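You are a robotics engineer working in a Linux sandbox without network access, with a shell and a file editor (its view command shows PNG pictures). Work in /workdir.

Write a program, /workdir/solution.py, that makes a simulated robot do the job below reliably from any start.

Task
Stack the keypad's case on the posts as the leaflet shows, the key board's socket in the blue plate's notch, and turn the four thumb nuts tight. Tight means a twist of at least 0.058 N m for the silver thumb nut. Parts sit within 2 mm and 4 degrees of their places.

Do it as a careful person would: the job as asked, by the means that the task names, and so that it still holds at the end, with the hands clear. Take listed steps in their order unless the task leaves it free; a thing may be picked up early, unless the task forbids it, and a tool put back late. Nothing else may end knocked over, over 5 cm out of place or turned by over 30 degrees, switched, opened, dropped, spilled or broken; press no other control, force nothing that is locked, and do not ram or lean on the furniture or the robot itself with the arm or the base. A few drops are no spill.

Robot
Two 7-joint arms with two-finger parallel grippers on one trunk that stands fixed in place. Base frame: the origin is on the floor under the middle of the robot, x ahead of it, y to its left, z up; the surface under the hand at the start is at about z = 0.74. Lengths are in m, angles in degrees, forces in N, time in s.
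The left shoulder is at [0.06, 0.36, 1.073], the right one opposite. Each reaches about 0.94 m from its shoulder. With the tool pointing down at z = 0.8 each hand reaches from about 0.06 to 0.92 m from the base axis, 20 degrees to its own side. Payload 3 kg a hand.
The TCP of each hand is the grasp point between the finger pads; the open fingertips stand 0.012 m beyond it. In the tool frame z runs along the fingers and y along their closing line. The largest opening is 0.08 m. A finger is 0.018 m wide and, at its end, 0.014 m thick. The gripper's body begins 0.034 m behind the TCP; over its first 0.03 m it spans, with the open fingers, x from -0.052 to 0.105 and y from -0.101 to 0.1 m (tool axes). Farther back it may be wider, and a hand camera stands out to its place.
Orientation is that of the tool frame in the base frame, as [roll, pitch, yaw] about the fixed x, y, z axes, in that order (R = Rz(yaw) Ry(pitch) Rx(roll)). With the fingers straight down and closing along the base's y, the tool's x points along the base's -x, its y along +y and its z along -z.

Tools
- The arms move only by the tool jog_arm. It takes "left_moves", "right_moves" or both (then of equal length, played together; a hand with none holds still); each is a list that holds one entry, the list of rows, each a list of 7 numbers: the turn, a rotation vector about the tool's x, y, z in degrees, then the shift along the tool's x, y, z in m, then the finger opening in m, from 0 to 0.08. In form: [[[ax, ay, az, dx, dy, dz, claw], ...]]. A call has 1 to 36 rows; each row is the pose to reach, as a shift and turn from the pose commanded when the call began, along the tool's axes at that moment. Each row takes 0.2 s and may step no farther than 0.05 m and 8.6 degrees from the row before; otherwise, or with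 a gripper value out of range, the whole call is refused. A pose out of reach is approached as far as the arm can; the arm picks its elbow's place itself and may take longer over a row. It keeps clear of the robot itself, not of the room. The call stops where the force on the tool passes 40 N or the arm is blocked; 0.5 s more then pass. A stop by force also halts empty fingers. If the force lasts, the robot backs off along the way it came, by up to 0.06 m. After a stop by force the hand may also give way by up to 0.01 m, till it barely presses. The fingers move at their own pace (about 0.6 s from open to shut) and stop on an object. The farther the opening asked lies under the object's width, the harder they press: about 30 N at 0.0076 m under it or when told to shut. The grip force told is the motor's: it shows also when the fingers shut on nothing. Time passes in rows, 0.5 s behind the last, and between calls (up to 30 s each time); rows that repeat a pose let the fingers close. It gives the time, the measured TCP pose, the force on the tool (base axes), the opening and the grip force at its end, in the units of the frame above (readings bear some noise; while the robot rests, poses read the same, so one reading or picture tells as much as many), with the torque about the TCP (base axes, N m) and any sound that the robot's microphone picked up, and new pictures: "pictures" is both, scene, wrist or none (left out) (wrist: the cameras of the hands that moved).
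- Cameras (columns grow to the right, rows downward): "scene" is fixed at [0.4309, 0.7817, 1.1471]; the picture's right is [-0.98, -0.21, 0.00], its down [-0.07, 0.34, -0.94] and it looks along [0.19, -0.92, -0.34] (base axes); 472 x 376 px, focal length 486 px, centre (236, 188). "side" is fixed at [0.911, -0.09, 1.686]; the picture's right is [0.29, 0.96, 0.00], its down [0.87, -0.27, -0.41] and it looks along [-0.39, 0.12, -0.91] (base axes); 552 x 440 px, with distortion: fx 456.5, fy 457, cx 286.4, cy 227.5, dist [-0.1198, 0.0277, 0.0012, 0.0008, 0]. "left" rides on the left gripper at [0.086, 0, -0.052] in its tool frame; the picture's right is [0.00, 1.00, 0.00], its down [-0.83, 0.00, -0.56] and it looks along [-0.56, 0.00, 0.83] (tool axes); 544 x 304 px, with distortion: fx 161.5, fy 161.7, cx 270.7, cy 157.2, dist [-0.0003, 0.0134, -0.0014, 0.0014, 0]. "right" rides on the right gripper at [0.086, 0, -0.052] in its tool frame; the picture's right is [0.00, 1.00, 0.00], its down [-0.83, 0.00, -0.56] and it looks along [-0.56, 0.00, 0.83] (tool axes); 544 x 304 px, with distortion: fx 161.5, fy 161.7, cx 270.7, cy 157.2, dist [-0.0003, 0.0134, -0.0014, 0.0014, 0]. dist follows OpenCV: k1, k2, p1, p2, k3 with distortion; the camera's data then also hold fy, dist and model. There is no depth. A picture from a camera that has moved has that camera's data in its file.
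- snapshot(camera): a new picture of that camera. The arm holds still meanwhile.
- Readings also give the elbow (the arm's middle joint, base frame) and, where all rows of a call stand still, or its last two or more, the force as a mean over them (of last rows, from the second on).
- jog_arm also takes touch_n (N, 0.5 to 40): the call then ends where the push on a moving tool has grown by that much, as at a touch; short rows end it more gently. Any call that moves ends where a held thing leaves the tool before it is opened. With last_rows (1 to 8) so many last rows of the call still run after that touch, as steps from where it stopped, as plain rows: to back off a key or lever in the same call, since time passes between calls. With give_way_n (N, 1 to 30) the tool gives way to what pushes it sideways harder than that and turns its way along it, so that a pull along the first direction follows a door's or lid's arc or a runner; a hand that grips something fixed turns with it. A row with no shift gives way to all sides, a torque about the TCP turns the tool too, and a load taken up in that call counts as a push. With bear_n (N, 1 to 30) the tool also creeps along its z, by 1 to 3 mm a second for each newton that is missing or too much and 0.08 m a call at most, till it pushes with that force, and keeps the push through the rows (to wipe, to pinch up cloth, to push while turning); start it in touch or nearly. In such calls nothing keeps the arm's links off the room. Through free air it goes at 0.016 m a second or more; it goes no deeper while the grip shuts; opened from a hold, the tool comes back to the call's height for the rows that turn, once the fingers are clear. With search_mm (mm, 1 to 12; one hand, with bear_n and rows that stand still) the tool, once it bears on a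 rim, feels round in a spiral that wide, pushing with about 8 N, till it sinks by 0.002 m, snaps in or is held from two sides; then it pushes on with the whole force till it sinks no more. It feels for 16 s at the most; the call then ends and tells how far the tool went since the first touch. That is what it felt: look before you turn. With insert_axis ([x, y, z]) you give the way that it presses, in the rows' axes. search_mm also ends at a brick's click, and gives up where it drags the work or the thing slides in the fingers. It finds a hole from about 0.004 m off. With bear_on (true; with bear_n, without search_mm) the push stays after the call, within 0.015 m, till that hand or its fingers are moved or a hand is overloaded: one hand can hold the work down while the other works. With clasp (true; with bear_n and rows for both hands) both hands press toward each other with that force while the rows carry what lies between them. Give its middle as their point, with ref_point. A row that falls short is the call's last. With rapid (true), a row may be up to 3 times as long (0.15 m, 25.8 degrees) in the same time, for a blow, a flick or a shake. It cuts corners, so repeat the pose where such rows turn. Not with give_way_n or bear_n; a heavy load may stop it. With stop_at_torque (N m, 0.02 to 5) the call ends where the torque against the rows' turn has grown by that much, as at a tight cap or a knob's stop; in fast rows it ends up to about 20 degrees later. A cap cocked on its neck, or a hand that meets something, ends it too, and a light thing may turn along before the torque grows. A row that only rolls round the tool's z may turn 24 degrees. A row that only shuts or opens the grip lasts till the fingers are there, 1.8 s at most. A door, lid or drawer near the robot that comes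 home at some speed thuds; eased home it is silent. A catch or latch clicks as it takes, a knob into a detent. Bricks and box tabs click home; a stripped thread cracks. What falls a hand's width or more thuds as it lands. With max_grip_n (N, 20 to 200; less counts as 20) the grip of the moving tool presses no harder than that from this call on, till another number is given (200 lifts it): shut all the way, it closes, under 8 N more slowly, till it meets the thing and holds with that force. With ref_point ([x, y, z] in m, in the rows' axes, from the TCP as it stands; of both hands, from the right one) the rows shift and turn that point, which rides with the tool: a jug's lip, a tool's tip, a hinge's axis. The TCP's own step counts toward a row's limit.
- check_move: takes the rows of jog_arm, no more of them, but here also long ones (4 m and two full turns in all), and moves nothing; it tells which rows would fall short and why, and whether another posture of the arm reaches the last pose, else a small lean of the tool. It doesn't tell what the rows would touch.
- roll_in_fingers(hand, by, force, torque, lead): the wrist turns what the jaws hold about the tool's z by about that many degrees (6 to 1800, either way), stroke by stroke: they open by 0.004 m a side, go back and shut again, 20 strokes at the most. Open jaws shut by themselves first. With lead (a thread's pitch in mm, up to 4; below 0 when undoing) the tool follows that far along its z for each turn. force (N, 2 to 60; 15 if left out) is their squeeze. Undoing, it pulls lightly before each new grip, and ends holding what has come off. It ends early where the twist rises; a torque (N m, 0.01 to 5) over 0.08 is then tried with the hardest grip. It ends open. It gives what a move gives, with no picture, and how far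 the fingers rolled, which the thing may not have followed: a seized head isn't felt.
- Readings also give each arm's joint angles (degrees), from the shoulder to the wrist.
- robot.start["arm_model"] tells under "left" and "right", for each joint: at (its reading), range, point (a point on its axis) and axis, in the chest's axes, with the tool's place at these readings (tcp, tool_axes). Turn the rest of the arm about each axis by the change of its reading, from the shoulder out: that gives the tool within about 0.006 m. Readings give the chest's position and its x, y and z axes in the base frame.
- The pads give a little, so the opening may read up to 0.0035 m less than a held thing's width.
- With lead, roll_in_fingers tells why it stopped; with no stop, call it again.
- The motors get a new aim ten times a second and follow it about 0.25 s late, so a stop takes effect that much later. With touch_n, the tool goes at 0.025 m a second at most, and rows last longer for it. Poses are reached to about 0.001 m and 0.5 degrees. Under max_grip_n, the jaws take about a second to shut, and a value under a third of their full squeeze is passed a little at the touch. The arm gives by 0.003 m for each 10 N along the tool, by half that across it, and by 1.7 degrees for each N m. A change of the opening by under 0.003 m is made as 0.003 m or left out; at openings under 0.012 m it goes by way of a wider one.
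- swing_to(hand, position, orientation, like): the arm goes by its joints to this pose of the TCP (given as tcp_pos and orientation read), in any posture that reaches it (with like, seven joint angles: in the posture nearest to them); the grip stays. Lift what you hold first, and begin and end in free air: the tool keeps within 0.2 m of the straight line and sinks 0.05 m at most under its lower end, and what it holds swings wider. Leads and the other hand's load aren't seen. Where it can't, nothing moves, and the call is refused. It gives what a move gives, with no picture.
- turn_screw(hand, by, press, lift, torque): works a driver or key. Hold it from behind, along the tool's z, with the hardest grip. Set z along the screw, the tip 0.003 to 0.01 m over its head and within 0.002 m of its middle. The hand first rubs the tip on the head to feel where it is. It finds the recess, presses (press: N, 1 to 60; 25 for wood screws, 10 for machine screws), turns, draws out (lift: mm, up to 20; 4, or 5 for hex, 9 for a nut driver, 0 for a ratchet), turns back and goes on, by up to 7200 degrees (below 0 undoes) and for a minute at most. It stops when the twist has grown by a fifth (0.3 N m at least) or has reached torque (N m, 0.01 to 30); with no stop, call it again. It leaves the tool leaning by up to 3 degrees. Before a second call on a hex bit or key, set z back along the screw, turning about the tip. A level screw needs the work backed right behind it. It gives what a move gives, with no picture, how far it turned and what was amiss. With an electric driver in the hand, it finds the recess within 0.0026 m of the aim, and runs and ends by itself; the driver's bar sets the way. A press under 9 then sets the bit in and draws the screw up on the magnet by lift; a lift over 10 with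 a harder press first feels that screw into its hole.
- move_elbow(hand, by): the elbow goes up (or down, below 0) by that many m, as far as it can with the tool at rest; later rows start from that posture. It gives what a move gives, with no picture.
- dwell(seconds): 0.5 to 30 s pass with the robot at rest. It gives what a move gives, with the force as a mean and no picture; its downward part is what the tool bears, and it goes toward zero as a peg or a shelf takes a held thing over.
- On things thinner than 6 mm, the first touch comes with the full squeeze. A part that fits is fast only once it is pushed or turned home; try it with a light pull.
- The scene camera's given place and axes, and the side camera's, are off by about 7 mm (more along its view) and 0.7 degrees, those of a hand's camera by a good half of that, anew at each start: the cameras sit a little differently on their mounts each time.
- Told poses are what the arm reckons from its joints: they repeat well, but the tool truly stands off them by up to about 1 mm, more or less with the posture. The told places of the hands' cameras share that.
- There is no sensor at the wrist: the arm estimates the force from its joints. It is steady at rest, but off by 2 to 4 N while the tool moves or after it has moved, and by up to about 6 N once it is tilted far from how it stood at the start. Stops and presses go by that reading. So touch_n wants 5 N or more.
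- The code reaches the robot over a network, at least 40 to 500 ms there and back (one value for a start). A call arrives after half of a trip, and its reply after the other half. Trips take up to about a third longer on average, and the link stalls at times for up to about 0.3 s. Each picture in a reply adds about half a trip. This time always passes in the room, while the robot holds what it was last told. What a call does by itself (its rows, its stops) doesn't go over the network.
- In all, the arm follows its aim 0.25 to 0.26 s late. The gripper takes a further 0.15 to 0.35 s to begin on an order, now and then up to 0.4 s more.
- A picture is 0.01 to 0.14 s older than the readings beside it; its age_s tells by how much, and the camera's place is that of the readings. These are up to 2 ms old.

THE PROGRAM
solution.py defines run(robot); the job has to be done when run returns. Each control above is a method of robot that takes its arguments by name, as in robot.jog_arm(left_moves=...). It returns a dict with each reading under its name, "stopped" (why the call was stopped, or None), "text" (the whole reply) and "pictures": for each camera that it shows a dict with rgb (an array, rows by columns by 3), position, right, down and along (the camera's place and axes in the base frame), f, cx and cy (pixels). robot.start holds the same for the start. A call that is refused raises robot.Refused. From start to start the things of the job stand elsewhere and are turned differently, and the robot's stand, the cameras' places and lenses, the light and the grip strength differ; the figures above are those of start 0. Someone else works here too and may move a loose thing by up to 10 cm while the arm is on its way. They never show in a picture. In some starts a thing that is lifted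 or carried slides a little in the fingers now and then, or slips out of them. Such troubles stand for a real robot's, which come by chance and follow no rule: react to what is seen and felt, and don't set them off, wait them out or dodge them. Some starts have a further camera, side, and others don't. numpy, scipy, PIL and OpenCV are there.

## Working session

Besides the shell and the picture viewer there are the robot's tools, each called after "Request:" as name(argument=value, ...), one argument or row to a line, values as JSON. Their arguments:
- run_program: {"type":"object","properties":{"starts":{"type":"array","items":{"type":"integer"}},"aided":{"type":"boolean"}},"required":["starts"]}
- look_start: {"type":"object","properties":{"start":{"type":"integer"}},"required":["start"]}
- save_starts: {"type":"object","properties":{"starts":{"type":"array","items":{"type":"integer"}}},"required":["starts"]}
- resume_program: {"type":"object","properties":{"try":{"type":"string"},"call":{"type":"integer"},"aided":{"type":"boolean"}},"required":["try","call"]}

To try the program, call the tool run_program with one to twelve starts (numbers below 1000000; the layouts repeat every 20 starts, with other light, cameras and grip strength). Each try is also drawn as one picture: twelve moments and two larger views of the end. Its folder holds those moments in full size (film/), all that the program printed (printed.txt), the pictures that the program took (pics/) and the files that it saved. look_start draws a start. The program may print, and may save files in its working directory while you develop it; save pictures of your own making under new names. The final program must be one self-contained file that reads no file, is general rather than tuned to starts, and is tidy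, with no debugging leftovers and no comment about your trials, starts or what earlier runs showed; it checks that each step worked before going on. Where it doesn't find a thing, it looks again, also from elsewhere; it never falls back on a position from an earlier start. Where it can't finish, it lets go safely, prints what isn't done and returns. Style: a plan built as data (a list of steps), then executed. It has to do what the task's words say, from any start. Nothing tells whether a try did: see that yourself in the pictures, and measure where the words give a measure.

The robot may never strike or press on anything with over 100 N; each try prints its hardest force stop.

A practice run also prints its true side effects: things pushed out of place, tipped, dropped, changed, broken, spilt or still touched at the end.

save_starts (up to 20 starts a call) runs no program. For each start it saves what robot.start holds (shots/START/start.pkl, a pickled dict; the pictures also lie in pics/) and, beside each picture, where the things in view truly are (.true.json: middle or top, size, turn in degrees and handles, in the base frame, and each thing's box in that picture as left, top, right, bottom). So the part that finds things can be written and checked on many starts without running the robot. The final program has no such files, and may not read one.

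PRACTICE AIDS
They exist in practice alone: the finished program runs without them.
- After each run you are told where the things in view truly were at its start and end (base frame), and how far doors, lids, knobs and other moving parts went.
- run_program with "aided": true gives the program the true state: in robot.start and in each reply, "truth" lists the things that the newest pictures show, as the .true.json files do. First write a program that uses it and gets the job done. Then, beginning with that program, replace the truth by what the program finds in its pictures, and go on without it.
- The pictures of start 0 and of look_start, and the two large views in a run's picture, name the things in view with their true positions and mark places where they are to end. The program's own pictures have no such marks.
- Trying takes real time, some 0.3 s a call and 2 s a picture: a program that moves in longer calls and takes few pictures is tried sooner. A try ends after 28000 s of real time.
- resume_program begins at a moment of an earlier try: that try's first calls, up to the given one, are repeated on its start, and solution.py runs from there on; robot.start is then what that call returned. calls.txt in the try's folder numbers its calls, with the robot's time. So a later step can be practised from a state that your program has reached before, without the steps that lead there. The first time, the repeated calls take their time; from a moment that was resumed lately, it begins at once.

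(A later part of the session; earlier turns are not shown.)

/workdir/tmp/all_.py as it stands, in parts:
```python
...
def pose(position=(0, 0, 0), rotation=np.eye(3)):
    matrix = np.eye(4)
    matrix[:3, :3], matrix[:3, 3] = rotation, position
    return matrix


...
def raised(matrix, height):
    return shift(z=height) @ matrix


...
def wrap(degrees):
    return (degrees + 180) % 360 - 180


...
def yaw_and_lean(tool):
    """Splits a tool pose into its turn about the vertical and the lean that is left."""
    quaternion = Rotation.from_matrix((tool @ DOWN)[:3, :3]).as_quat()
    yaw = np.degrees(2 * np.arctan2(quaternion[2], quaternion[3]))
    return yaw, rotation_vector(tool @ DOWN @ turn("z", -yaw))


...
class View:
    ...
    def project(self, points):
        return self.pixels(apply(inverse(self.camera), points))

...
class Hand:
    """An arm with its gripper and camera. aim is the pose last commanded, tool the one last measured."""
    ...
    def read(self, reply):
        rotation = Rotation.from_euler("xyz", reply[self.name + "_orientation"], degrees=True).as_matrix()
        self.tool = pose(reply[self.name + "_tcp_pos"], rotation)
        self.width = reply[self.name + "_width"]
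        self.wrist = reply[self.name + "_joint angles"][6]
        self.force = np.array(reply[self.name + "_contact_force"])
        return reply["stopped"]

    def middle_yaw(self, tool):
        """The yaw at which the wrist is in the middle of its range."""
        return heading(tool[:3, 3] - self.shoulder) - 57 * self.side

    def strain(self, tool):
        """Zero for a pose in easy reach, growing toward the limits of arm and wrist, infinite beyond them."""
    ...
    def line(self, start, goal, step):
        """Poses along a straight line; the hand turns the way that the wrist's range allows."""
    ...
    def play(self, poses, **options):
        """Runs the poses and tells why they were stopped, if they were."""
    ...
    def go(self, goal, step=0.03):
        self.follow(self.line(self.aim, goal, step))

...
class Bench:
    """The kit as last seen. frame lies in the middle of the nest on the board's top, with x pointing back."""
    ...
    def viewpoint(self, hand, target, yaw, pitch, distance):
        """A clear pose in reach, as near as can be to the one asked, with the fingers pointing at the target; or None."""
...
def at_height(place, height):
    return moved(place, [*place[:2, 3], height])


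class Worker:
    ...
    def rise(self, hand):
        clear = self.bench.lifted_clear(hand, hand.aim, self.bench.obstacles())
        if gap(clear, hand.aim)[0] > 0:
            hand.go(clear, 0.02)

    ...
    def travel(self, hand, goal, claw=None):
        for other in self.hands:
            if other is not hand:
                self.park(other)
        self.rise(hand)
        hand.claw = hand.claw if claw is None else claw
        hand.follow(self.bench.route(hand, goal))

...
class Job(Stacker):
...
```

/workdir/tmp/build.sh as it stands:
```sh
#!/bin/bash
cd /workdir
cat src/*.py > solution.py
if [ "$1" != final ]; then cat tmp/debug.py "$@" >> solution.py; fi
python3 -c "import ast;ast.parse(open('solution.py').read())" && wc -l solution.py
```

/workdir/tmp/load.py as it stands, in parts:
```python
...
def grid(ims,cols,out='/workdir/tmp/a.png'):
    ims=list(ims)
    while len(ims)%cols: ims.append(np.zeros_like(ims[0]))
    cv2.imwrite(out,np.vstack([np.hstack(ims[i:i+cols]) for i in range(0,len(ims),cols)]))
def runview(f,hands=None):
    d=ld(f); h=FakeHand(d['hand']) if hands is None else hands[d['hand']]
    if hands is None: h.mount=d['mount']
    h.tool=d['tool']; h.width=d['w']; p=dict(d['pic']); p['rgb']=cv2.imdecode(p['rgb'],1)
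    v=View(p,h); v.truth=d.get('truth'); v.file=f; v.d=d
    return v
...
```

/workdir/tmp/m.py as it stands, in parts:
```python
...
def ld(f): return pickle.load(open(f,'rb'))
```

```bash
cd /workdir/tmp; sed -i 's/^        print(.TRUE /        if f.place is not None: print('"'"'TRUE /' foam_t.py
export OMP_NUM_THREADS=1 OPENBLAS_NUM_THREADS=1; python3 foam_t.py | sort
```

```text
TRUE  27 70 sup 1.00 wh 1.00 [n1.0 lvl 83 sat 0.11 res 0.10] [n1.0 lvl 94 sat 0.11 res 0.07]
TRUE  27 73 sup 1.00 wh 1.00 [n1.0 lvl 85 sat 0.15 res 0.06] [n1.0 lvl 112 sat 0.10 res 0.04]
TRUE  27 75 sup 1.00 wh 1.00 [n1.0 lvl 79 sat 0.12 res 0.09] [n1.0 lvl 97 sat 0.10 res 0.07]
TRUE  27 78 sup 1.00 wh 1.00 [n1.0 lvl 87 sat 0.16 res 0.05] [n1.0 lvl 119 sat 0.11 res 0.03]
TRUE  27 80 sup 1.00 wh 1.00 [n1.0 lvl 71 sat 0.14 res 0.12] [n1.0 lvl 96 sat 0.10 res 0.07]
TRUE  41 43 sup 1.00 wh 1.00 [n1.0 lvl 95 sat 0.14 res 0.09] [n1.0 lvl 119 sat 0.14 res 0.06]
TRUE  45 32 sup 1.00 wh 1.00 [n1.0 lvl 95 sat 0.10 res 0.09] [n1.0 lvl 110 sat 0.07 res 0.10]
TRUE  49 32 sup 1.00 wh 1.00 [n1.0 lvl 103 sat 0.06 res 0.08] [n1.0 lvl 100 sat 0.08 res 0.16]
TRUE  50 32 sup 1.00 wh 1.00 [n1.0 lvl 113 sat 0.03 res 0.09] [n1.0 lvl 130 sat 0.05 res 0.09]
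TRUE  60 37 sup 1.00 wh 1.00 [n1.0 lvl 120 sat 0.07 res 0.06] [n1.0 lvl 141 sat 0.05 res 0.07]
TRUE  63 37 sup 1.00 wh 1.00 [n1.0 lvl 105 sat 0.10 res 0.06] [n1.0 lvl 121 sat 0.07 res 0.06]
TRUE  63 40 sup 1.00 wh 1.00 [n1.0 lvl 112 sat 0.08 res 0.04] [n1.0 lvl 137 sat 0.06 res 0.03]
TRUE  63 42 sup 1.00 wh 1.00 [n1.0 lvl 111 sat 0.09 res 0.06] [n1.0 lvl 118 sat 0.08 res 0.09]
TRUE  64 32 sup 1.00 wh 1.00 [n1.0 lvl 80 sat 0.13 res 0.08] [n1.0 lvl 104 sat 0.10 res 0.11]
TRUE  66 38 sup 1.00 wh 1.00 [n1.0 lvl 85 sat 0.09 res 0.08] [n1.0 lvl 107 sat 0.08 res 0.08]
TRUE  68 32 sup 1.00 wh 1.00 [n1.0 lvl 108 sat 0.16 res 0.05] [n1.0 lvl 141 sat 0.13 res 0.05]
TRUE  68 35 sup 1.00 wh 1.00 [n1.0 lvl 100 sat 0.17 res 0.04] [n1.0 lvl 142 sat 0.12 res 0.02]
TRUE  68 37 sup 1.00 wh 1.00 [n1.0 lvl 109 sat 0.16 res 0.05] [n1.0 lvl 124 sat 0.14 res 0.05]
TRUE  72 37 sup 1.00 wh 1.00 [n1.0 lvl 153 sat 0.10 res 0.10] [n1.0 lvl 159 sat 0.11 res 0.15]
TRUE  73 38 sup 1.00 wh 1.00 [n1.0 lvl 122 sat 0.07 res 0.07] [n1.0 lvl 134 sat 0.05 res 0.08]
TRUE  74 32 sup 1.00 wh 1.00 [n1.0 lvl 96 sat 0.06 res 0.10] [n1.0 lvl 120 sat 0.05 res 0.05]
TRUE  78 32 sup 1.00 wh 1.00 [n1.0 lvl 110 sat 0.07 res 0.05] [n1.0 lvl 131 sat 0.04 res 0.07]
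false 66 41 sup 0.60 wh 0.15 
false 72 40 sup 0.82 wh 0.55 [n0.8 lvl 139 sat 0.50 res 0.26] [n0.5 lvl 156 sat 0.43 res 0.31]
false 72 42 sup 0.88 wh 0.99 [n1.0 lvl 150 sat 0.08 res 0.06]
false 72 45 sup 0.73 wh 0.76 [n0.4 lvl 199 sat 0.07 res 0.15] [n0.5 lvl 196 sat 0.07 res 0.19]
false 72 47 sup 0.58 wh 0.61 [n0.6 lvl 66 sat 0.09 res 0.51] [n0.7 lvl 63 sat 0.14 res 0.87]
false 72 51 sup 0.86 wh 0.55 
false 72 53 sup 0.70 wh 0.77 [n0.5 lvl 146 sat 0.09 res 0.62] [n1.0 lvl 135 sat 0.10 res 0.68]
false 72 55 sup 0.61 wh 0.74 [n0.9 lvl 84 sat 0.09 res 1.10] [n0.8 lvl 139 sat 0.06 res 0.19]
false 72 57 sup 0.63 wh 0.74 [n0.9 lvl 86 sat 0.09 res 1.08] [n0.8 lvl 144 sat 0.06 res 0.20]
false 73 41 sup 0.90 wh 0.61 
false 73 43 sup 0.87 wh 0.27 
false 73 45 sup 0.81 wh 0.65 [n0.7 lvl 171 sat 0.12 res 0.19] [n0.6 lvl 168 sat 0.16 res 0.21]
false 73 47 sup 0.88 wh 0.57 [n0.6 lvl 162 sat 0.13 res 0.16] [n0.6 lvl 165 sat 0.16 res 0.21]
false 73 49 sup 0.63 wh 0.72 [n0.9 lvl 150 sat 0.11 res 0.29] [n0.8 lvl 160 sat 0.17 res 0.21]
false 73 51 sup 0.81 wh 0.65 [n0.6 lvl 177 sat 0.12 res 0.17] [n0.6 lvl 169 sat 0.16 res 0.21]
false 73 53 sup 0.88 wh 0.61 [n0.5 lvl 170 sat 0.13 res 0.17] [n0.5 lvl 184 sat 0.16 res 0.21]
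```

```bash
cd /workdir; grep -v "\] fit " runs/021_start74/log.txt | sed -n '/DROP thumb/,$p' | grep -v "roll\|feel\|touch" | cut -c1-250 | head -50
```

```text
[1398s cpu67 v106] DROP thumb nut [454.11 -85.36 795.25] yaw 20.7 tilt 0.5
Trouble, trying to put on nut 4 and turn it tight: test drop of the thumb nut
[1412s cpu67 v106] nut_gap bare
[1425s cpu74 v109] spot_nuts 0.77 [454. -85. 758.] t0 | 0.12 [514. -85. 788.] t90 | 0.14 [285. -67. 750.] t51 | 0.11 [702. -71. 750.] t51 | 0.10 [ 281. -128.  749.] t51 | 0.05 [ 635. -128.  759.] t51
[1453s cpu75 v113] nut_near 0.65 [453.75 -85.57 758.35] tilt 0 az 0 true t0 err [ 0.75 -0.57  0.15]
[1466s cpu76 v113] pick thumb nut right width 15.1 at [453.75 -85.57 758.35] yaw 0.0 tilt 0.0 pinch [-0.  -0.  12.5] yaw 20 lean [ 0. -0.] goal [498.39 -99.8  790.  ] yaw 70.0 tilt 0.0
[1469s cpu76 v113] DROP thumb nut [453.7  -85.8  795.85] yaw -0.0 tilt 0.0
Trouble, trying to put on nut 4 and turn it tight: test drop of the thumb nut
[1484s cpu76 v113] nut_gap bare
[1496s cpu84 v116] spot_nuts 0.21 [459. -99. 758.] t90 | 0.22 [712. -78. 750.] t51 | 0.10 [510. -99. 787.] t90 | 0.12 [512.  62. 759.] t51 | 0.10 [283. -37. 750.] t51 | 0.07 [510. -15. 788.] t90
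[1525s cpu85 v120] nut_near 0.19 [459.25 -99.32 757.65] tilt 90 az -70 true t90 err [ 0.5  -0.26 -0.35]
Trouble, trying to put on nut 4 and turn it tight: the right hand cannot get a view of [ 0.71 -0.08  0.74]
[1558s cpu86 v123] nut_gap bare
Trouble, trying to put on nut 4 and turn it tight: the right hand cannot get a view of [ 0.71 -0.08  0.74]
[1586s cpu87 v126] nut_gap bare
Trouble, trying to put on nut 4 and turn it tight: the right hand cannot get a view of [ 0.71 -0.08  0.74]
[1614s cpu88 v129] nut_gap bare
Trouble, trying to put on nut 4 and turn it tight: the right hand cannot get a view of [ 0.71 -0.08  0.74]
[1643s cpu89 v132] nut_gap bare
Trouble, trying to put on nut 4 and turn it tight: the right hand cannot get a view of [ 0.71 -0.08  0.74]
Not done: put on nut 4 and turn it tight; take the hands clear
```

```bash
cd /workdir; grep -v "\] fit " runs/021_start68/log.txt | sed -n '/DROP thumb/,$p' | grep -v "roll\|feel\|touch" | cut -c1-230 | head -70
```

```text
[665s cpu87 v104] DROP thumb nut [679.61 -33.56 807.95] yaw -34.5 tilt 0.2
Trouble, trying to put on nut 1 and turn it tight: test drop of the thumb nut
[684s cpu87 v104] nut_gap bare
[700s cpu93 v107] spot_nuts 0.46 [683. -38. 789.] t51 | 0.14 [649. -48. 787.] t51 | 0.12 [661. -19. 788.] t90 | 0.11 [858.  18. 749.] t90 | 0.09 [666. 114. 758.] t90 | 0.09 [666. 151. 757.] t90
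[725s cpu94 v111] nut_near 0.34 [683.41 -38.08 788.12] tilt 51 az -60 true t45 err [-0.45 -0.6   0.74]
[733s cpu94 v111] pick thumb nut right width 14.9 at [683.41 -38.08 788.12] yaw -60.0 tilt 51.0 pinch [-7.17 -0.   10.24] yaw 120 lean [14.  8.] goal [ 710.29 -140.81  759.07] yaw -60.0 tilt 3.0
[761s cpu96 v115] nut_near 0.60 [ 709.29 -141.81  757.85] tilt 0 az 0 true t0 err [-0.71  0.19 -0.35]
[772s cpu96 v115] pick thumb nut right width 15.1 at [ 709.29 -141.81  757.85] yaw 0.0 tilt 0.0 pinch [-0.  -0.  12.5] yaw 20 lean [0. 0.] goal [687.57  48.59 789.5 ] yaw 70.0 tilt 0.0
[783s cpu96 v115] hang_nut hung
[796s cpu96 v115] nut_gap 2.5
[971s cpu96 v115]   stopped: the twist at the wrist rose to the torque asked for
[984s cpu96 v115]   stopped: the twist at the wrist rose to the torque asked for
[988s cpu96 v115]   stopped: stopped in row 3 (left hand): the torque grew by the amount asked; the commanded pose is now the measured one
[998s cpu96 v115] nut_gap -1.6
[1018s cpu98 v119] nut_near 0.64 [ 629.41 -121.58  757.85] tilt 0 az 0 true t0 err [-0.59 -0.58 -0.35]
[1029s cpu98 v119] pick thumb nut right width 15.1 at [ 629.41 -121.58  757.85] yaw 0.0 tilt 0.0 pinch [-0.  -0.  12.5] yaw 20 lean [-0. -0.] goal [687.6  -49.41 789.5 ] yaw 70.0 tilt 0.0
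[1039s cpu98 v119] hang_nut hung
[1045s cpu98 v119] nut_gap 3.0
[1216s cpu98 v119]   stopped: the twist at the wrist rose to the torque asked for
[1229s cpu98 v119]   stopped: the twist at the wrist rose to the torque asked for
[1233s cpu98 v119]   stopped: stopped in row 4 (right hand): the torque grew by the amount asked; the commanded pose is now the measured one
[1244s cpu98 v119] nut_gap -1.4
[1260s cpu100 v123] nut_near 0.58 [583.66 -28.33 757.85] tilt 0 az 0 true t0 err [-0.34 -0.33 -0.35]
[1270s cpu100 v123] pick thumb nut right width 15.1 at [583.66 -28.33 757.85] yaw 0.0 tilt 0.0 pinch [-0.  -0.  12.5] yaw 80 lean [ 0. -0.] goal [647.57  48.58 789.5 ] yaw 10.0 tilt 0.0
[1274s cpu100 v123] DROP thumb nut [615.7   10.04 801.25] yaw 5.0 tilt 0.2
Trouble, trying to put on nut 3 and turn it tight: test drop of the thumb nut
[1293s cpu100 v123] nut_gap bare
[1306s cpu106 v126] spot_nuts 0.25 [608.   9. 758.] t51 | 0.16 [670.  20. 789.] t51 | 0.13 [667. 116. 759.] t90 | 0.07 [674. -21. 788.] t90 | 0.09 [855.   1. 748.] t90 | 0.11 [431.  36. 748.] t51
[1331s cpu108 v130] nut_near 0.14 [613.16  12.42 757.85] tilt 0 az 0 true t0 err [ 0.16 -0.58 -0.35]
[1350s cpu109 v134] nut_near 0.09 [592.41   0.42 759.52] tilt 51 az 20 true t0 err [-22.2  -13.17   2.14]
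[1432s cpu145 v150] spot_nuts 0.25 [ 428. -357.  747.] t90 | 0.14 [685. -50. 788.] t0 | 0.13 [561. 282. 749.] t51 | 0.11 [ 429. -179.  748.] t90 | 0.09 [431. 219. 748.] t51 | 0.04 [842. 244. 749.] t90
[1480s cpu147 v154] nut_near 0.01 [ 435.41 -345.58  747.42] tilt 51 az 100 true t0 err [-252.29 -297.27  -38.96]
[1499s cpu148 v158] nut_near 0.38 [687.16 -50.83 787.15] tilt 0 az 0 true t0 err [-0.84 -0.83 -0.05]
[1507s cpu148 v158] pick thumb nut right width 14.9 at [687.16 -50.83 787.15] yaw 0.0 tilt 0.0 pinch [ 0.  -0.  12.5] yaw 160 lean [0. 0.] goal [647.57  48.58 789.5 ] yaw -70.0 tilt 0.0
[1511s cpu148 v158]   stopped: stopped in row 5 (right hand): the held thing left the tool; the commanded pose is now the measured one
Trouble, trying to put on nut 3 and turn it tight: the right hand did not arrive: stopped in row 5 (right hand): the held thing left the tool; the commanded pose is now the measured one
[1527s cpu148 v158] nut_gap bare
[1543s cpu157 v161] spot_nuts 0.25 [677. -19. 783.] t180 | 0.29 [676.  -0. 783.] t180 | 0.30 [676.  18. 787.] t0 | 0.17 [610.  15. 759.] t0 | 0.10 [704. -48. 759.] t90 | 0.13 [721. -59. 758.] t51
[1570s cpu158 v165] nut_near 0.15 [677.41 -18.83 788.82] tilt 51 az -15 true t4 err [-21.24  29.61  -0.56]
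[1590s cpu160 v169] nut_near 0.15 [675.41  -1.58 788.12] tilt 51 az 110 true t4 err [-21.01  44.81  -1.26]
[1611s cpu161 v173] nut_near 0.15 [677.16  17.92 786.72] tilt 51 az 145 true t4 err [-16.44 -33.06  -2.66]
[1692s cpu206 v189] spot_nuts 0.13 [ 431. -236.  747.] t90 | 0.11 [678.  -1. 787.] t51 | 0.08 [678. -19. 788.] t51 | 0.06 [848. 238. 750.] t51 | 0.07 [ 430. -352.  748.] t90 | 0.09 [ 560. -282.  750.] t51
[1740s cpu208 v193] nut_near 0.01 [ 433.91 -227.08  748.82] tilt 51 az 95 true t0 err [-178.94 -241.79   -8.56]
[1759s cpu209 v197] nut_near 0.15 [675.66  -1.33 787.42] tilt 51 az 105 true t4 err [-20.9   45.02  -1.96]
[1843s cpu247 v213] spot_nuts 0.15 [ 429. -300.  749.] t90 | 0.11 [ 431. -237.  748.] t90 | 0.08 [676. -18. 787.] t51 | 0.11 [678.  -0. 788.] t51 | 0.10 [ 560. -283.  747.] t90 | 0.11 [ 429. -287.  748.] t51
Trouble, trying to put on nut 3 and turn it tight: no loose thumb nut is to be seen
[1886s cpu247 v213] nut_gap bare
[1906s cpu249 v217] nut_near 0.01 [ 425.91 -308.83  750.22] tilt 51 az -80 true t0 err [-190.39 -317.15  -20.16]
[1926s cpu250 v221] nut_near 0.03 [ 434.66 -228.33  749.52] tilt 51 az 95 true t0 err [-181.19 -240.04  -20.86]
[1945s cpu251 v225] nut_near 0.16 [675.66  -1.58 787.42] tilt 51 az 105 true t4 err [-20.9   44.77  -1.96]
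[1965s cpu253 v229] nut_near -0.01 [ 424.66 -277.58  748.82] tilt 51 az -55 true t0 err [-192.32 -286.18  -21.56]
[2049s cpu285 v245] spot_nuts 0.11 [612.  13. 758.] t0 | 0.13 [431. 247. 750.] t51 | 0.15 [ 561. -286.  747.] t90 | 0.16 [678.  -0. 787.] t51 | 0.13 [ 430. -308.  748.] t51 | 0.11 [ 428. -292.  749.] t51
[2098s cpu286 v249] nut_near 0.19 [624.66  18.17 757.42] tilt 51 az -115 true t0 err [12.38  6.72  0.04]
[2118s cpu288 v253] nut_near 0.04 [446.66 255.17 750.22] tilt 51 az 30 true t0 err [-167.82  241.31   -7.16]
[2139s cpu289 v257] nut_near 0.05 [ 559.41 -282.08  747.42] tilt 51 az -5 true t4 err [-139.29 -233.93  -41.96]
[2158s cpu290 v261] nut_near 0.16 [675.41  -1.58 788.12] tilt 51 az 105 true t4 err [-21.15  44.77  -1.26]
[2178s cpu292 v265] nut_near 0.00 [ 435.66 -294.33  747.42] tilt 51 az 100 true t0 err [-180.04 -306.02  -22.96]
[2197s cpu293 v269] nut_near 0.01 [ 435.66 -277.58  749.52] tilt 51 az 115 true t0 err [-179.62 -289.13  -20.86]
[2282s cpu327 v285] spot_nuts 0.13 [431. 246. 750.] t51 | 0.13 [ 561. -287.  747.] t90 | 0.16 [ 430. -306.  750.] t51 | 0.13 [ 428. -292.  748.] t51 | 0.12 [ 428. -320.  747.] t90 | 0.06 [612.  14. 754.] t180
[2331s cpu328 v289] nut_near 0.03 [446.16 255.67 750.22] tilt 51 az 10 true t0 err [-168.53  242.37   -7.16]
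[2352s cpu330 v293] nut_near 0.06 [ 558.66 -281.83  747.42] tilt 51 az -165 true t4 err [-136.69 -233.39  -41.96]
[2372s cpu331 v297] nut_near 0.03 [ 434.41 -290.83  750.22] tilt 51 az 95 true t0 err [-181.44 -302.54  -20.16]
[2392s cpu333 v301] nut_near 0.02 [ 423.91 -287.58  748.12] tilt 51 az -50 true t0 err [-193.19 -296.27  -22.26]
[2411s cpu334 v305] nut_near -0.00 [ 434.66 -306.83  748.82] tilt 51 az 90 true t0 err [-181.34 -318.54  -21.56]
[2495s cpu369 v321] spot_nuts 0.17 [613.  13. 758.] t0 | 0.14 [429. 245. 748.] t51 | 0.13 [ 561. -286.  747.] t90 | 0.13 [ 430. -307.  749.] t51 | 0.12 [ 397. -236.  749.] t90 | 0.11 [ 428. -322.  748.] t51
Trouble, trying to put on nut 3 and turn it tight: no loose thumb nut is to be seen
[2538s cpu369 v321] nut_gap bare
[2555s cpu370 v325] nut_near 0.18 [624.66  18.17 757.42] tilt 51 az -115 true t0 err [12.38  6.72  0.04]
[2575s cpu372 v329] nut_near 0.03 [441.66 255.67 748.82] tilt 51 az -95 true t0 err [-171.19  244.37   -8.56]
[2595s cpu373 v333] nut_near 0.06 [ 559.66 -281.58  747.42] tilt 51 az -170 true t4 err [-135.66 -233.29  -41.96]
```

```bash
cd /workdir/tmp; export OMP_NUM_THREADS=1 OPENBLAS_NUM_THREADS=1; python3 -c "
from load import *
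ims=[]
for run,ns,p in (('021_start68',(127,128,129,130),(.613,.012,.758)),('021_start74',(117,118,119,120),(.459,-.099,.758))):
    for n in ns:
        v=runview(f'/workdir/runs/{run}/v{n:03d}.pkl')
        u=v.project(np.array([p]))[0].astype(int)
        im=np.pad(v.rgb,((60,60),(60,60),(0,0)))[u[1]+10:u[1]+110,u[0]+10:u[0]+110][::-1,::-1,::-1]
        ims.append(cv2.resize(np.ascontiguousarray(im),None,fx=3.8,fy=3.8,interpolation=cv2.INTER_CUBIC))
    print([(t['centre'],t['tilt']) for t in v.truth if 'nut' in t['name']])
grid(ims,4)
"
```

```text
[([0.613, 0.013, 0.756], 0), ([0.616, 0.01, 0.769], 0), ([0.688, -0.05, 0.785], 0), ([0.689, 0.048, 0.785], 0)]
[([0.539, 0.0, 0.785], 0), ([0.458, -0.097, 0.758], 90), ([0.538, -0.098, 0.785], 0), ([0.499, 0.0, 0.784], 0)]
```

View /workdir/tmp/a.png

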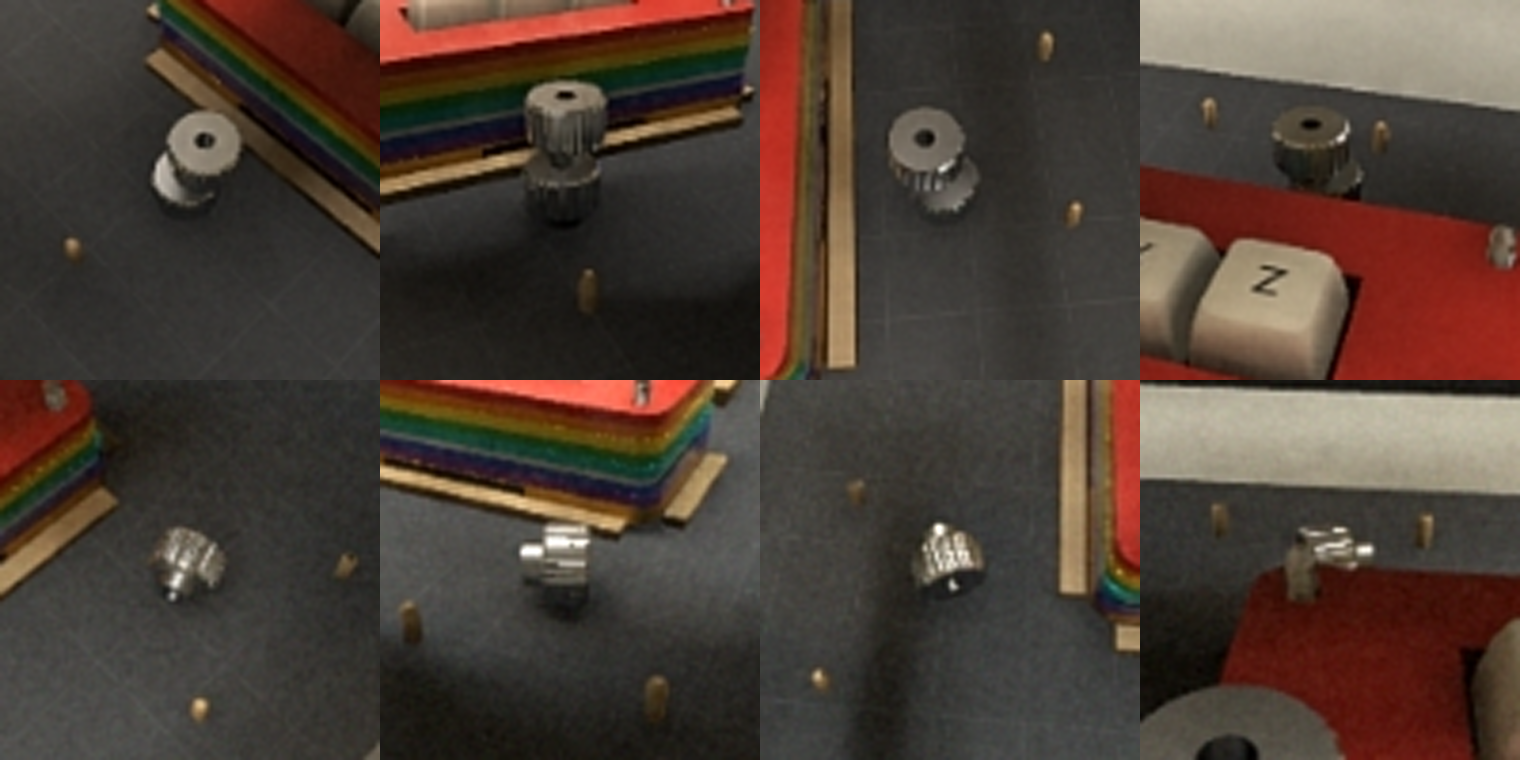

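```bash
cd /workdir; grep -h "did not arrive" runs/01[5-9]*/log.txt runs/02*/log.txt | cut -c1-200 | sort | uniq -c; grep -n "did not arrive" -B3 runs/021_start68/log.txt | tail -24 | cut -c1-220; tail -5 runs/021_start68/calls.txt | cut -c1-300
```

```text
      1 Trouble, trying to put on nut 3 and turn it tight: the right hand did not arrive: 19 mm and 74 degrees off
      1 Trouble, trying to put on nut 3 and turn it tight: the right hand did not arrive: 250 mm and 10 degrees off
      1 Trouble, trying to put on nut 3 and turn it tight: the right hand did not arrive: 266 mm and 11 degrees off
      1 Trouble, trying to put on nut 3 and turn it tight: the right hand did not arrive: stopped in row 5 (right hand): the held thing left the tool; the commanded pose is now the measured one
      1 Trouble, trying to put on nut 4 and turn it tight: the left hand did not arrive: stopped in row 2 (left hand): the held thing left the tool; the commanded pose is now the measured one
159-[1499s cpu148 v158] nut_near 0.38 [687.16 -50.83 787.15] tilt 0 az 0 true t0 err [-0.84 -0.83 -0.05]
160-[1507s cpu148 v158] pick thumb nut right width 14.9 at [687.16 -50.83 787.15] yaw 0.0 tilt 0.0 pinch [ 0.  -0.  12.5] yaw 160 lean [0. 0.] goal [647.57  48.58 789.5 ] yaw -70.0 tilt 0.0
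161-[1511s cpu148 v158]   stopped: stopped in row 5 (right hand): the held thing left the tool; the commanded pose is now the measured one
162:Trouble, trying to put on nut 3 and turn it tight: the right hand did not arrive: stopped in row 5 (right hand): the held thing left the tool; the commanded pose is now the measured one
--
197-[2555s cpu370 v325] nut_near 0.18 [624.66  18.17 757.42] tilt 51 az -115 true t0 err [12.38  6.72  0.04]
198-[2575s cpu372 v329] nut_near 0.03 [441.66 255.67 748.82] tilt 51 az -95 true t0 err [-171.19  244.37   -8.56]
199-[2595s cpu373 v333] nut_near 0.06 [ 559.66 -281.58  747.42] tilt 51 az -170 true t4 err [-135.66 -233.29  -41.96]
200:Trouble, trying to put on nut 3 and turn it tight: the right hand did not arrive: 19 mm and 74 degrees off
201:Trouble, trying to put on nut 3 and turn it tight: the right hand did not arrive: 266 mm and 11 degrees off
202:Trouble, trying to put on nut 3 and turn it tight: the right hand did not arrive: 250 mm and 10 degrees off
1034 2614.1 s jog_arm
1035 2615.1 s jog_arm
1036 2615.9 s jog_arm
1037 2616.7 s jog_arm
1038 2617.7 s jog_arm
```

```bash
cd /workdir/tmp; python3 -c "
from load import *
class R: start=ld('/workdir/shots/5/start.pkl')
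H={n:Hand(R,n) for n in('left','right')}
for n in range(322,336):
    try: d=ld(f'/workdir/runs/021_start68/v{n:03d}.pkl')
    except: break
    h=H[d['hand']]; y,l=yaw_and_lean(d['tool'])
    print(n,d['hand'],d['tool'][:3,3],f'yaw {y:.0f} wind {wrap(y-h.middle_yaw(d[\"tool\"])):.0f}',l,h.strain(d['tool']))
for n in ('left','right'):
  print([j for j in R.start['arm_model'][n]['range']])
"; sed -n 1020,1040p ../runs/021_start68/calls.txt; grep -n "spot_nuts" ../runs/021_start68/log.txt | tail -1
```

```text
322 left [0.62 0.02 0.82] yaw 45 wind 133 [-7.14  6.86  0.  ] 2.73715104724838
323 left [0.6  0.02 0.8 ] yaw -25 wind 64 [ -6.45 -13.76  -0.  ] 0.5103374352672927
324 left [0.61 0.   0.82] yaw 265 wind -5 [ 9.96 -0.92 -0.  ] 0.5893071757619182
325 left [0.63 0.02 0.82] yaw 195 wind -77 [-3.93 14.48 -0.  ] 0.6183259991993713
326 left [0.43 0.25 0.79] yaw 45 wind 118 [-7.14  7.14  0.  ] 1.73284477635228
327 left [0.42 0.25 0.79] yaw -25 wind 49 [ -6.66 -13.45  -0.  ] 0.2595821725587906
328 left [0.43 0.24 0.79] yaw 265 wind -20 [10.03 -1.2  -0.  ] 0.3189841730318938
329 left [0.44 0.25 0.79] yaw 195 wind -92 [-3.86 14.39 -0.  ] 0.44886372504447947
330 right [ 0.57 -0.29  0.79] yaw -45 wind -110 [ 7.07  6.79 -0.  ] 1.4366721183891946
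331 right [ 0.55 -0.29  0.79] yaw 25 wind -40 [  6.26 -13.85  -0.  ] 0.3726947585045938
332 right [ 0.56 -0.28  0.79] yaw 95 wind 29 [-9.97 -0.82  0.  ] 0.4305652486419295
333 right [ 0.57 -0.29  0.79] yaw 165 wind 100 [ 3.98 14.57 -0.  ] 1.0002491058086758
334 right [ 0.44 -0.31  0.79] yaw -45 wind -109 [7.13 7.01 0.  ] 1.2726493040846405
335 right [ 0.42 -0.31  0.79] yaw 25 wind -39 [  6.55 -13.5   -0.  ] 0.2490566374984612
[[-164.0, 164.0], [-99.0, 99.0], [-164.0, 164.0], [6.0, 174.0], [-164.0, 164.0], [-33.0, 179.0], [-209.0, 119.0]]
[[-164.0, 164.0], [-99.0, 99.0], [-164.0, 164.0], [6.0, 174.0], [-164.0, 164.0], [-33.0, 179.0], [-209.0, 119.0]]
1020 2588.3 s jog_arm
1021 2588.4 s snapshot
1022 2591.9 s jog_arm
1023 2591.9 s snapshot
1024 2595.4 s jog_arm
1025 2595.5 s snapshot
1026 2601.8 s jog_arm
1027 2605.0 s jog_arm
1028 2605.1 s snapshot
1029 2608.6 s jog_arm
1030 2608.7 s snapshot
1031 2612.3 s jog_arm
1032 2612.4 s snapshot
1033 2613.3 s jog_arm
1034 2614.1 s jog_arm
1035 2615.1 s jog_arm
1036 2615.9 s jog_arm
1037 2616.7 s jog_arm
1038 2617.7 s jog_arm
193:[2495s cpu369 v321] spot_nuts 0.17 [613.  13. 758.] t0 | 0.14 [429. 245. 748.] t51 | 0.13 [ 561. -286.  747.] t90 | 0.13 [ 430. -307.  749.] t51 | 0.12 [ 397. -236.  749.] t90 | 0.11 [ 428. -322.  748.] t51
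```

```bash
cd /workdir; cat > tmp/t_near.py <<'E'

def run(robot):
    out = open('log.txt', 'w')
    J = Job(robot); J.bench = Bench(pose((0.668, 0, 0.75)))
    last = {}
    jog = robot.jog_arm
    class R:
        def __getattr__(s, n): return jog2 if n == 'jog_arm' else getattr(robot, n)
    def jog2(**k):
        r = jog(**k); last['r'] = r; return r
    for h in J.hands: h.robot = R()
    for hand in J.hands[::-1]:
        for x, y in ((0.56, 0.282), (0.43, 0.307), (0.40, 0.236), (0.43, 0.36), (0.39, 0.1), (0.39, 0.3)):
            for yaw, pitch in ((45, 10), (-25, -15), (-95, 10), (-165, -15)):
                tool = J.bench.viewpoint(hand, np.array([x, y * hand.side, 0.74]), yaw * hand.side, pitch, 0.05)
                try:
                    J.travel(hand, tool); msg = ''
                except Trouble as t:
                    msg = str(t)
                r = last['r']
                print(hand.name, x, y, yaw, f"{hand.strain(tool):.2f}", r[hand.name + '_joint angles'], r[hand.name + '_elbow'], msg, file=out, flush=True)
                if msg:
                    print(r['text'][:1500], file=out, flush=True)
                    try: J.rise(hand); hand.go(raised(hand.aim, 0.15))
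                    except Trouble as t:
                        print('rise', t, last['r']['text'][:700], file=out, flush=True)
                    try:
                        r = robot.swing_to(hand=hand.name, position=robot.start[hand.name + '_tcp_pos'], orientation=robot.start[hand.name + '_orientation'], like=robot.start[hand.name + '_joint angles'])
                        hand.read(r); hand.aim = hand.tool
                        print('swing', r['text'][:500], file=out, flush=True)
                    except robot.Refused as e:
                        print('refused', e, file=out, flush=True)
E
tmp/build.sh tmp/t_near.py
```

```text
1610 solution.py
```

Request:
run_program(
  starts=[68],
)

```text
start 68: the program ran to its end; ended at 214 s after 60 calls; force stops 0; side effects: none; picture: runs/022_start68/film.png
truly, at the start (base frame, m): purple case plate middle [0.668, 0.231, 0.758], turned -90.0 degrees; blue case plate middle [0.752, -0.231, 0.758], turned -90.0 degrees; white key board middle [0.706, 0.117, 0.765], turned 6.0 degrees; teal case plate middle [0.584, -0.231, 0.758], turned -90.0 degrees; green case plate middle [0.752, 0.231, 0.758], turned -90.0 degrees; yellow case plate middle [0.752, -0.089, 0.758], turned -90.0 degrees; orange case plate middle [0.584, 0.231, 0.758], turned -90.0 degrees; red case plate middle [0.668, -0.231, 0.758], turned -90.0 degrees; grey foam pad middle [0.584, 0.104, 0.758], turned -90.0 degrees; silver thumb nut middle [0.584, 0.007, 0.756], turned 139.0 degrees; silver thumb nut middle [0.584, -0.028, 0.756], turned -90.0 degrees; silver thumb nut middle [0.63, -0.121, 0.756], turned -13.0 degrees; silver thumb nut middle [0.672, -0.116, 0.756], turned 11.0 degrees; brass bottom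 plate middle [0.668, 0.0, 0.767], turned -90.0 degrees; black kit board middle [0.668, 0.0, 0.749], turned -90.0 degrees; green plug middle [0.634, 0.585, 0.745], turned -90.0 degrees
truly, at the end (base frame, m): purple case plate middle [0.668, 0.231, 0.758], turned -90.0 degrees; blue case plate middle [0.752, -0.231, 0.758], turned -90.0 degrees; white key board middle [0.706, 0.117, 0.765], turned 6.0 degrees; teal case plate middle [0.584, -0.231, 0.758], turned -90.0 degrees; green case plate middle [0.752, 0.231, 0.758], turned -90.0 degrees; yellow case plate middle [0.752, -0.089, 0.758], turned -90.0 degrees; orange case plate middle [0.584, 0.231, 0.758], turned -90.0 degrees; red case plate middle [0.668, -0.231, 0.758], turned -90.0 degrees; grey foam pad middle [0.584, 0.104, 0.758], turned -90.0 degrees; silver thumb nut middle [0.584, 0.007, 0.756], turned 139.0 degrees; silver thumb nut middle [0.584, -0.028, 0.756], turned -90.0 degrees; silver thumb nut middle [0.63, -0.121, 0.756], turned -13.0 degrees; silver thumb nut middle [0.672, -0.116, 0.756], turned 11.0 degrees; green cable middle [0.538, 0.635, 0.743]; green plug middle [0.634, 0.585, 0.745], turned -90.0 degrees; brass bottom plate middle [0.668, 0.0, 0.767], turned -90.0 degrees
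```

```bash
cd /workdir; cut -c1-420 runs/022_start68/log.txt | head -60
```

```text
right 0.56 0.282 45 1.46 [6.9, 26.2, 0.2, 129.2, 15.1, 31.7, 38.8] [0.2721, -0.3341, 1.32] 
right 0.56 0.282 -25 0.37 [-5.8, 24.5, 12.0, 145.3, -2.0, -3.7, -18.4] [0.2649, -0.3641, 1.3271] 
right 0.56 0.282 -95 0.43 [4.1, 25.1, 5.7, 132.5, -29.1, 26.4, -59.2] [0.2669, -0.3369, 1.3237] 
right 0.56 0.282 -165 0.97 [-25.5, 34.3, 31.6, 121.8, -18.3, 44.2, -146.3] [0.2919, -0.4232, 1.2941] 
right 0.43 0.307 45 1.28 [2.7, 13.3, 4.3, 153.7, 20.1, 20.4, 32.5] [0.2121, -0.3468, 1.3619] 
right 0.43 0.307 -25 0.25 [-23.5, 18.0, 30.8, 167.3, 13.7, -17.8, -33.8] [0.228, -0.3868, 1.3521] 
right 0.43 0.307 -95 0.30 [53.8, 16.3, -37.8, 158.4, -0.2, 10.7, -78.1] [0.1901, -0.2678, 1.3582] 
right 0.43 0.307 -165 0.89 [11.0, 15.6, -4.1, 147.9, 13.3, 31.2, -170.2] [0.222, -0.3339, 1.355] 
right 0.4 0.236 45 1.84 [49.6, 13.9, -26.2, 155.0, 44.9, 22.2, 25.7] [0.1841, -0.2711, 1.3619] 
right 0.4 0.236 -25 0.24 [50.2, 16.9, -16.7, 150.6, 127.0, 2.8, -116.6] [0.1851, -0.2472, 1.3519] 
right 0.4 0.236 -95 0.30 [79.9, 19.6, -46.8, 158.1, 22.5, 14.4, -83.3] [0.1469, -0.214, 1.352] 
right 0.4 0.236 -165 0.34 [40.4, 15.1, -20.3, 150.4, 28.2, 30.7, -171.0] [0.198, -0.28, 1.3579] 
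right 0.43 0.36 45 0.88 [61.0, 25.9, -54.8, 149.9, 56.7, 35.1, 0.1] [0.206, -0.235, 1.3369] 
right 0.43 0.36 -25 0.25 [50.1, 18.4, -37.9, 154.3, 106.3, 14.3, -115.0] [0.2021, -0.269, 1.3519] 
right 0.43 0.36 -95 0.29 [70.4, 25.8, -51.3, 156.7, 47.4, 13.8, -120.1] [0.1821, -0.2081, 1.335] 
right 0.43 0.36 -165 1.28 [41.3, 20.2, -38.0, 147.1, 30.6, 35.2, -189.6] [0.222, -0.286, 1.3471] 
right 0.39 0.1 45 2.76 [84.0, 28.5, -48.3, 141.5, 67.4, 44.9, 23.6] [0.1419, -0.1681, 1.3239] 
right 0.39 0.1 -25 0.29 [94.3, 27.1, -38.1, 147.1, 99.1, 7.8, -62.2] [0.096, -0.1552, 1.3251] 
right 0.39 0.1 -95 0.37 [100.6, 30.8, -50.7, 144.4, 37.7, 27.8, -78.0] [0.0849, -0.1449, 1.3182] 
right 0.39 0.1 -165 0.38 [66.1, 22.1, -28.6, 140.7, 40.5, 36.3, -163.1] [0.171, -0.2059, 1.3389] 
right 0.39 0.3 45 1.34 [82.6, 28.0, -63.7, 155.3, 67.6, 37.3, 2.0] [0.1571, -0.191, 1.3348] 
right 0.39 0.3 -25 0.21 [86.7, 24.5, -58.1, 159.9, 115.3, 20.2, -105.5] [0.1401, -0.1929, 1.342] 
right 0.39 0.3 -95 0.27 [95.8, 32.3, -61.0, 158.9, 63.4, 21.9, -120.0] [0.111, -0.1509, 1.3189] 
right 0.39 0.3 -165 0.75 [68.8, 22.2, -53.2, 152.3, 44.8, 36.9, -191.0] [0.181, -0.2299, 1.347] 
left 0.56 0.282 45 1.46 [14.3, 26.6, -6.8, 128.8, 20.7, 32.9, 34.7] [0.2701, 0.3159, 1.3189] 
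left 0.56 0.282 -25 0.37 [-4.0, 24.5, 12.4, 145.1, 9.3, -3.6, -27.5] [0.265, 0.356, 1.327] 
left 0.56 0.282 -95 0.43 [11.9, 24.8, -1.6, 133.2, -23.1, 24.5, -63.2] [0.2629, 0.3189, 1.3249] 
left 0.56 0.282 -165 0.97 [-18.2, 32.3, 24.4, 121.9, -11.1, 43.2, -151.5] [0.291, 0.4, 1.3] 
left 0.43 0.307 45 1.28 [10.1, 13.2, -2.3, 153.6, 23.9, 21.0, 29.8] [0.211, 0.3357, 1.3619] 
left 0.43 0.307 -25 0.25 [-31.9, 20.6, 42.8, 165.9, 31.1, -18.5, -48.9] [0.2319, 0.4007, 1.347] 
left 0.43 0.307 -95 0.30 [57.1, 17.1, -39.6, 158.3, 6.6, 10.6, -83.1] [0.188, 0.2602, 1.356] 
left 0.43 0.307 -165 0.89 [18.4, 15.8, -10.6, 147.9, 16.4, 31.6, -172.4] [0.22, 0.323, 1.3551] 
left 0.4 0.236 45 1.84 [56.1, 15.0, -32.2, 154.5, 47.8, 23.6, 23.7] [0.18, 0.26, 1.36] 
left 0.4 0.236 -25 0.24 [55.6, 17.3, -21.4, 151.3, 124.2, 4.0, -112.8] [0.179, 0.2392, 1.352] 
left 0.4 0.236 -95 0.30 [81.0, 19.9, -47.4, 158.1, 24.6, 14.3, -84.5] [0.1448, 0.2122, 1.3509] 
left 0.4 0.236 -165 0.34 [43.8, 15.7, -23.5, 150.2, 29.9, 31.4, -172.3] [0.197, 0.274, 1.3569] 
left 0.43 0.36 45 0.88 [62.9, 27.3, -56.5, 149.5, 58.4, 36.7, -1.0] [0.2058, 0.2259, 1.333] 
left 0.43 0.36 -25 0.25 [53.0, 19.1, -40.6, 154.4, 106.1, 15.2, -114.2] [0.2009, 0.263, 1.3511] 
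left 0.43 0.36 -95 0.29 [71.4, 26.6, -52.1, 156.2, 49.7, 14.8, -122.0] [0.181, 0.2031, 1.333] 
left 0.43 0.36 -165 1.28 [43.0, 20.8, -39.5, 146.9, 31.8, 35.7, -190.5] [0.2209, 0.2809, 1.346] 
left 0.39 0.1 45 2.76 [86.7, 30.0, -50.9, 141.4, 69.0, 46.7, 22.9] [0.136, 0.1611, 1.3208] 
left 0.39 0.1 -25 0.29 [97.2, 28.1, -40.8, 147.2, 100.4, 9.3, -62.7] [0.0882, 0.1511, 1.3219] 
left 0.39 0.1 -95 0.37 [103.0, 32.6, -52.6, 144.0, 40.7, 29.2, -79.8] [0.076, 0.1379, 1.312] 
left 0.39 0.1 -165 0.38 [68.9, 22.7, -31.1, 140.7, 41.7, 36.6, -163.8] [0.1671, 0.2011, 1.337] 
left 0.39 0.3 45 1.34 [84.9, 30.4, -65.6, 155.1, 70.1, 39.6, 0.2] [0.1521, 0.1782, 1.3279] 
left 0.39 0.3 -25 0.21 [90.5, 26.7, -61.1, 160.5, 114.7, 22.7, -103.6] [0.1311, 0.1821, 1.3371] 
left 0.39 0.3 -95 0.27 [98.9, 35.8, -63.0, 158.3, 67.7, 25.1, -122.7] [0.0993, 0.136, 1.3072] 
left 0.39 0.3 -165 0.75 [72.2, 24.3, -56.1, 152.0, 48.2, 38.7, -193.3] [0.1781, 0.2169, 1.342] 
```

```bash
cd /workdir; cat > tmp/t_near.py <<'E'

def run(robot):
    out = open('log.txt', 'w')
    J = Job(robot); J.bench = Bench(pose((0.668, 0, 0.75)))
    last = {}
    jog = robot.jog_arm
    class R:
        def __getattr__(s, n): return jog2 if n == 'jog_arm' else getattr(robot, n)
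    def jog2(**k):
        r = jog(**k); last['r'] = r; return r
    for h in J.hands: h.robot = R()
    rng = np.random.default_rng()
    for hand in J.hands[::-1]:
        for k in range(30):
            x, y = rng.uniform(0.39, 0.46) if k % 4 else rng.uniform(0.5, 0.6), rng.uniform(0.1, 0.36)
            for yaw, pitch in ((45, 10), (-25, -15), (-95, 10), (-165, -15)):
                tool = J.bench.viewpoint(hand, np.array([x, y * hand.side, 0.74]), yaw * hand.side, pitch, 0.05)
                try:
                    J.travel(hand, tool); msg = ''
                except Trouble as t:
                    msg = str(t)
                r = last['r']
                print(hand.name, f"{x:.2f} {y:.2f}", yaw, f"{hand.strain(tool):.2f}", r[hand.name + '_joint angles'], r[hand.name + '_elbow'], msg, file=out, flush=True)
                if msg:
                    print('TEXT', r['text'][:200].replace('\n', ' '), hand.tool[:3, 3], file=out, flush=True)
                    hand.play(hand.line(hand.aim, at_height(hand.aim, 0.92), 0.015))
                    print('RISE', hand.tool[:3, 3], last['r'][hand.name + '_joint angles'], file=out, flush=True)
                    try:
                        r = robot.swing_to(hand=hand.name, position=robot.start[hand.name + '_tcp_pos'], orientation=robot.start[hand.name + '_orientation'], like=robot.start[hand.name + '_joint angles'])
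                        hand.read(r); hand.aim = hand.tool
                        print('SWING', r['stopped'], r[hand.name + '_joint angles'], file=out, flush=True)
                    except robot.Refused as e:
                        print('REFUSED', e, file=out, flush=True)
E
tmp/build.sh tmp/t_near.py
```

```text
1611 solution.py
```

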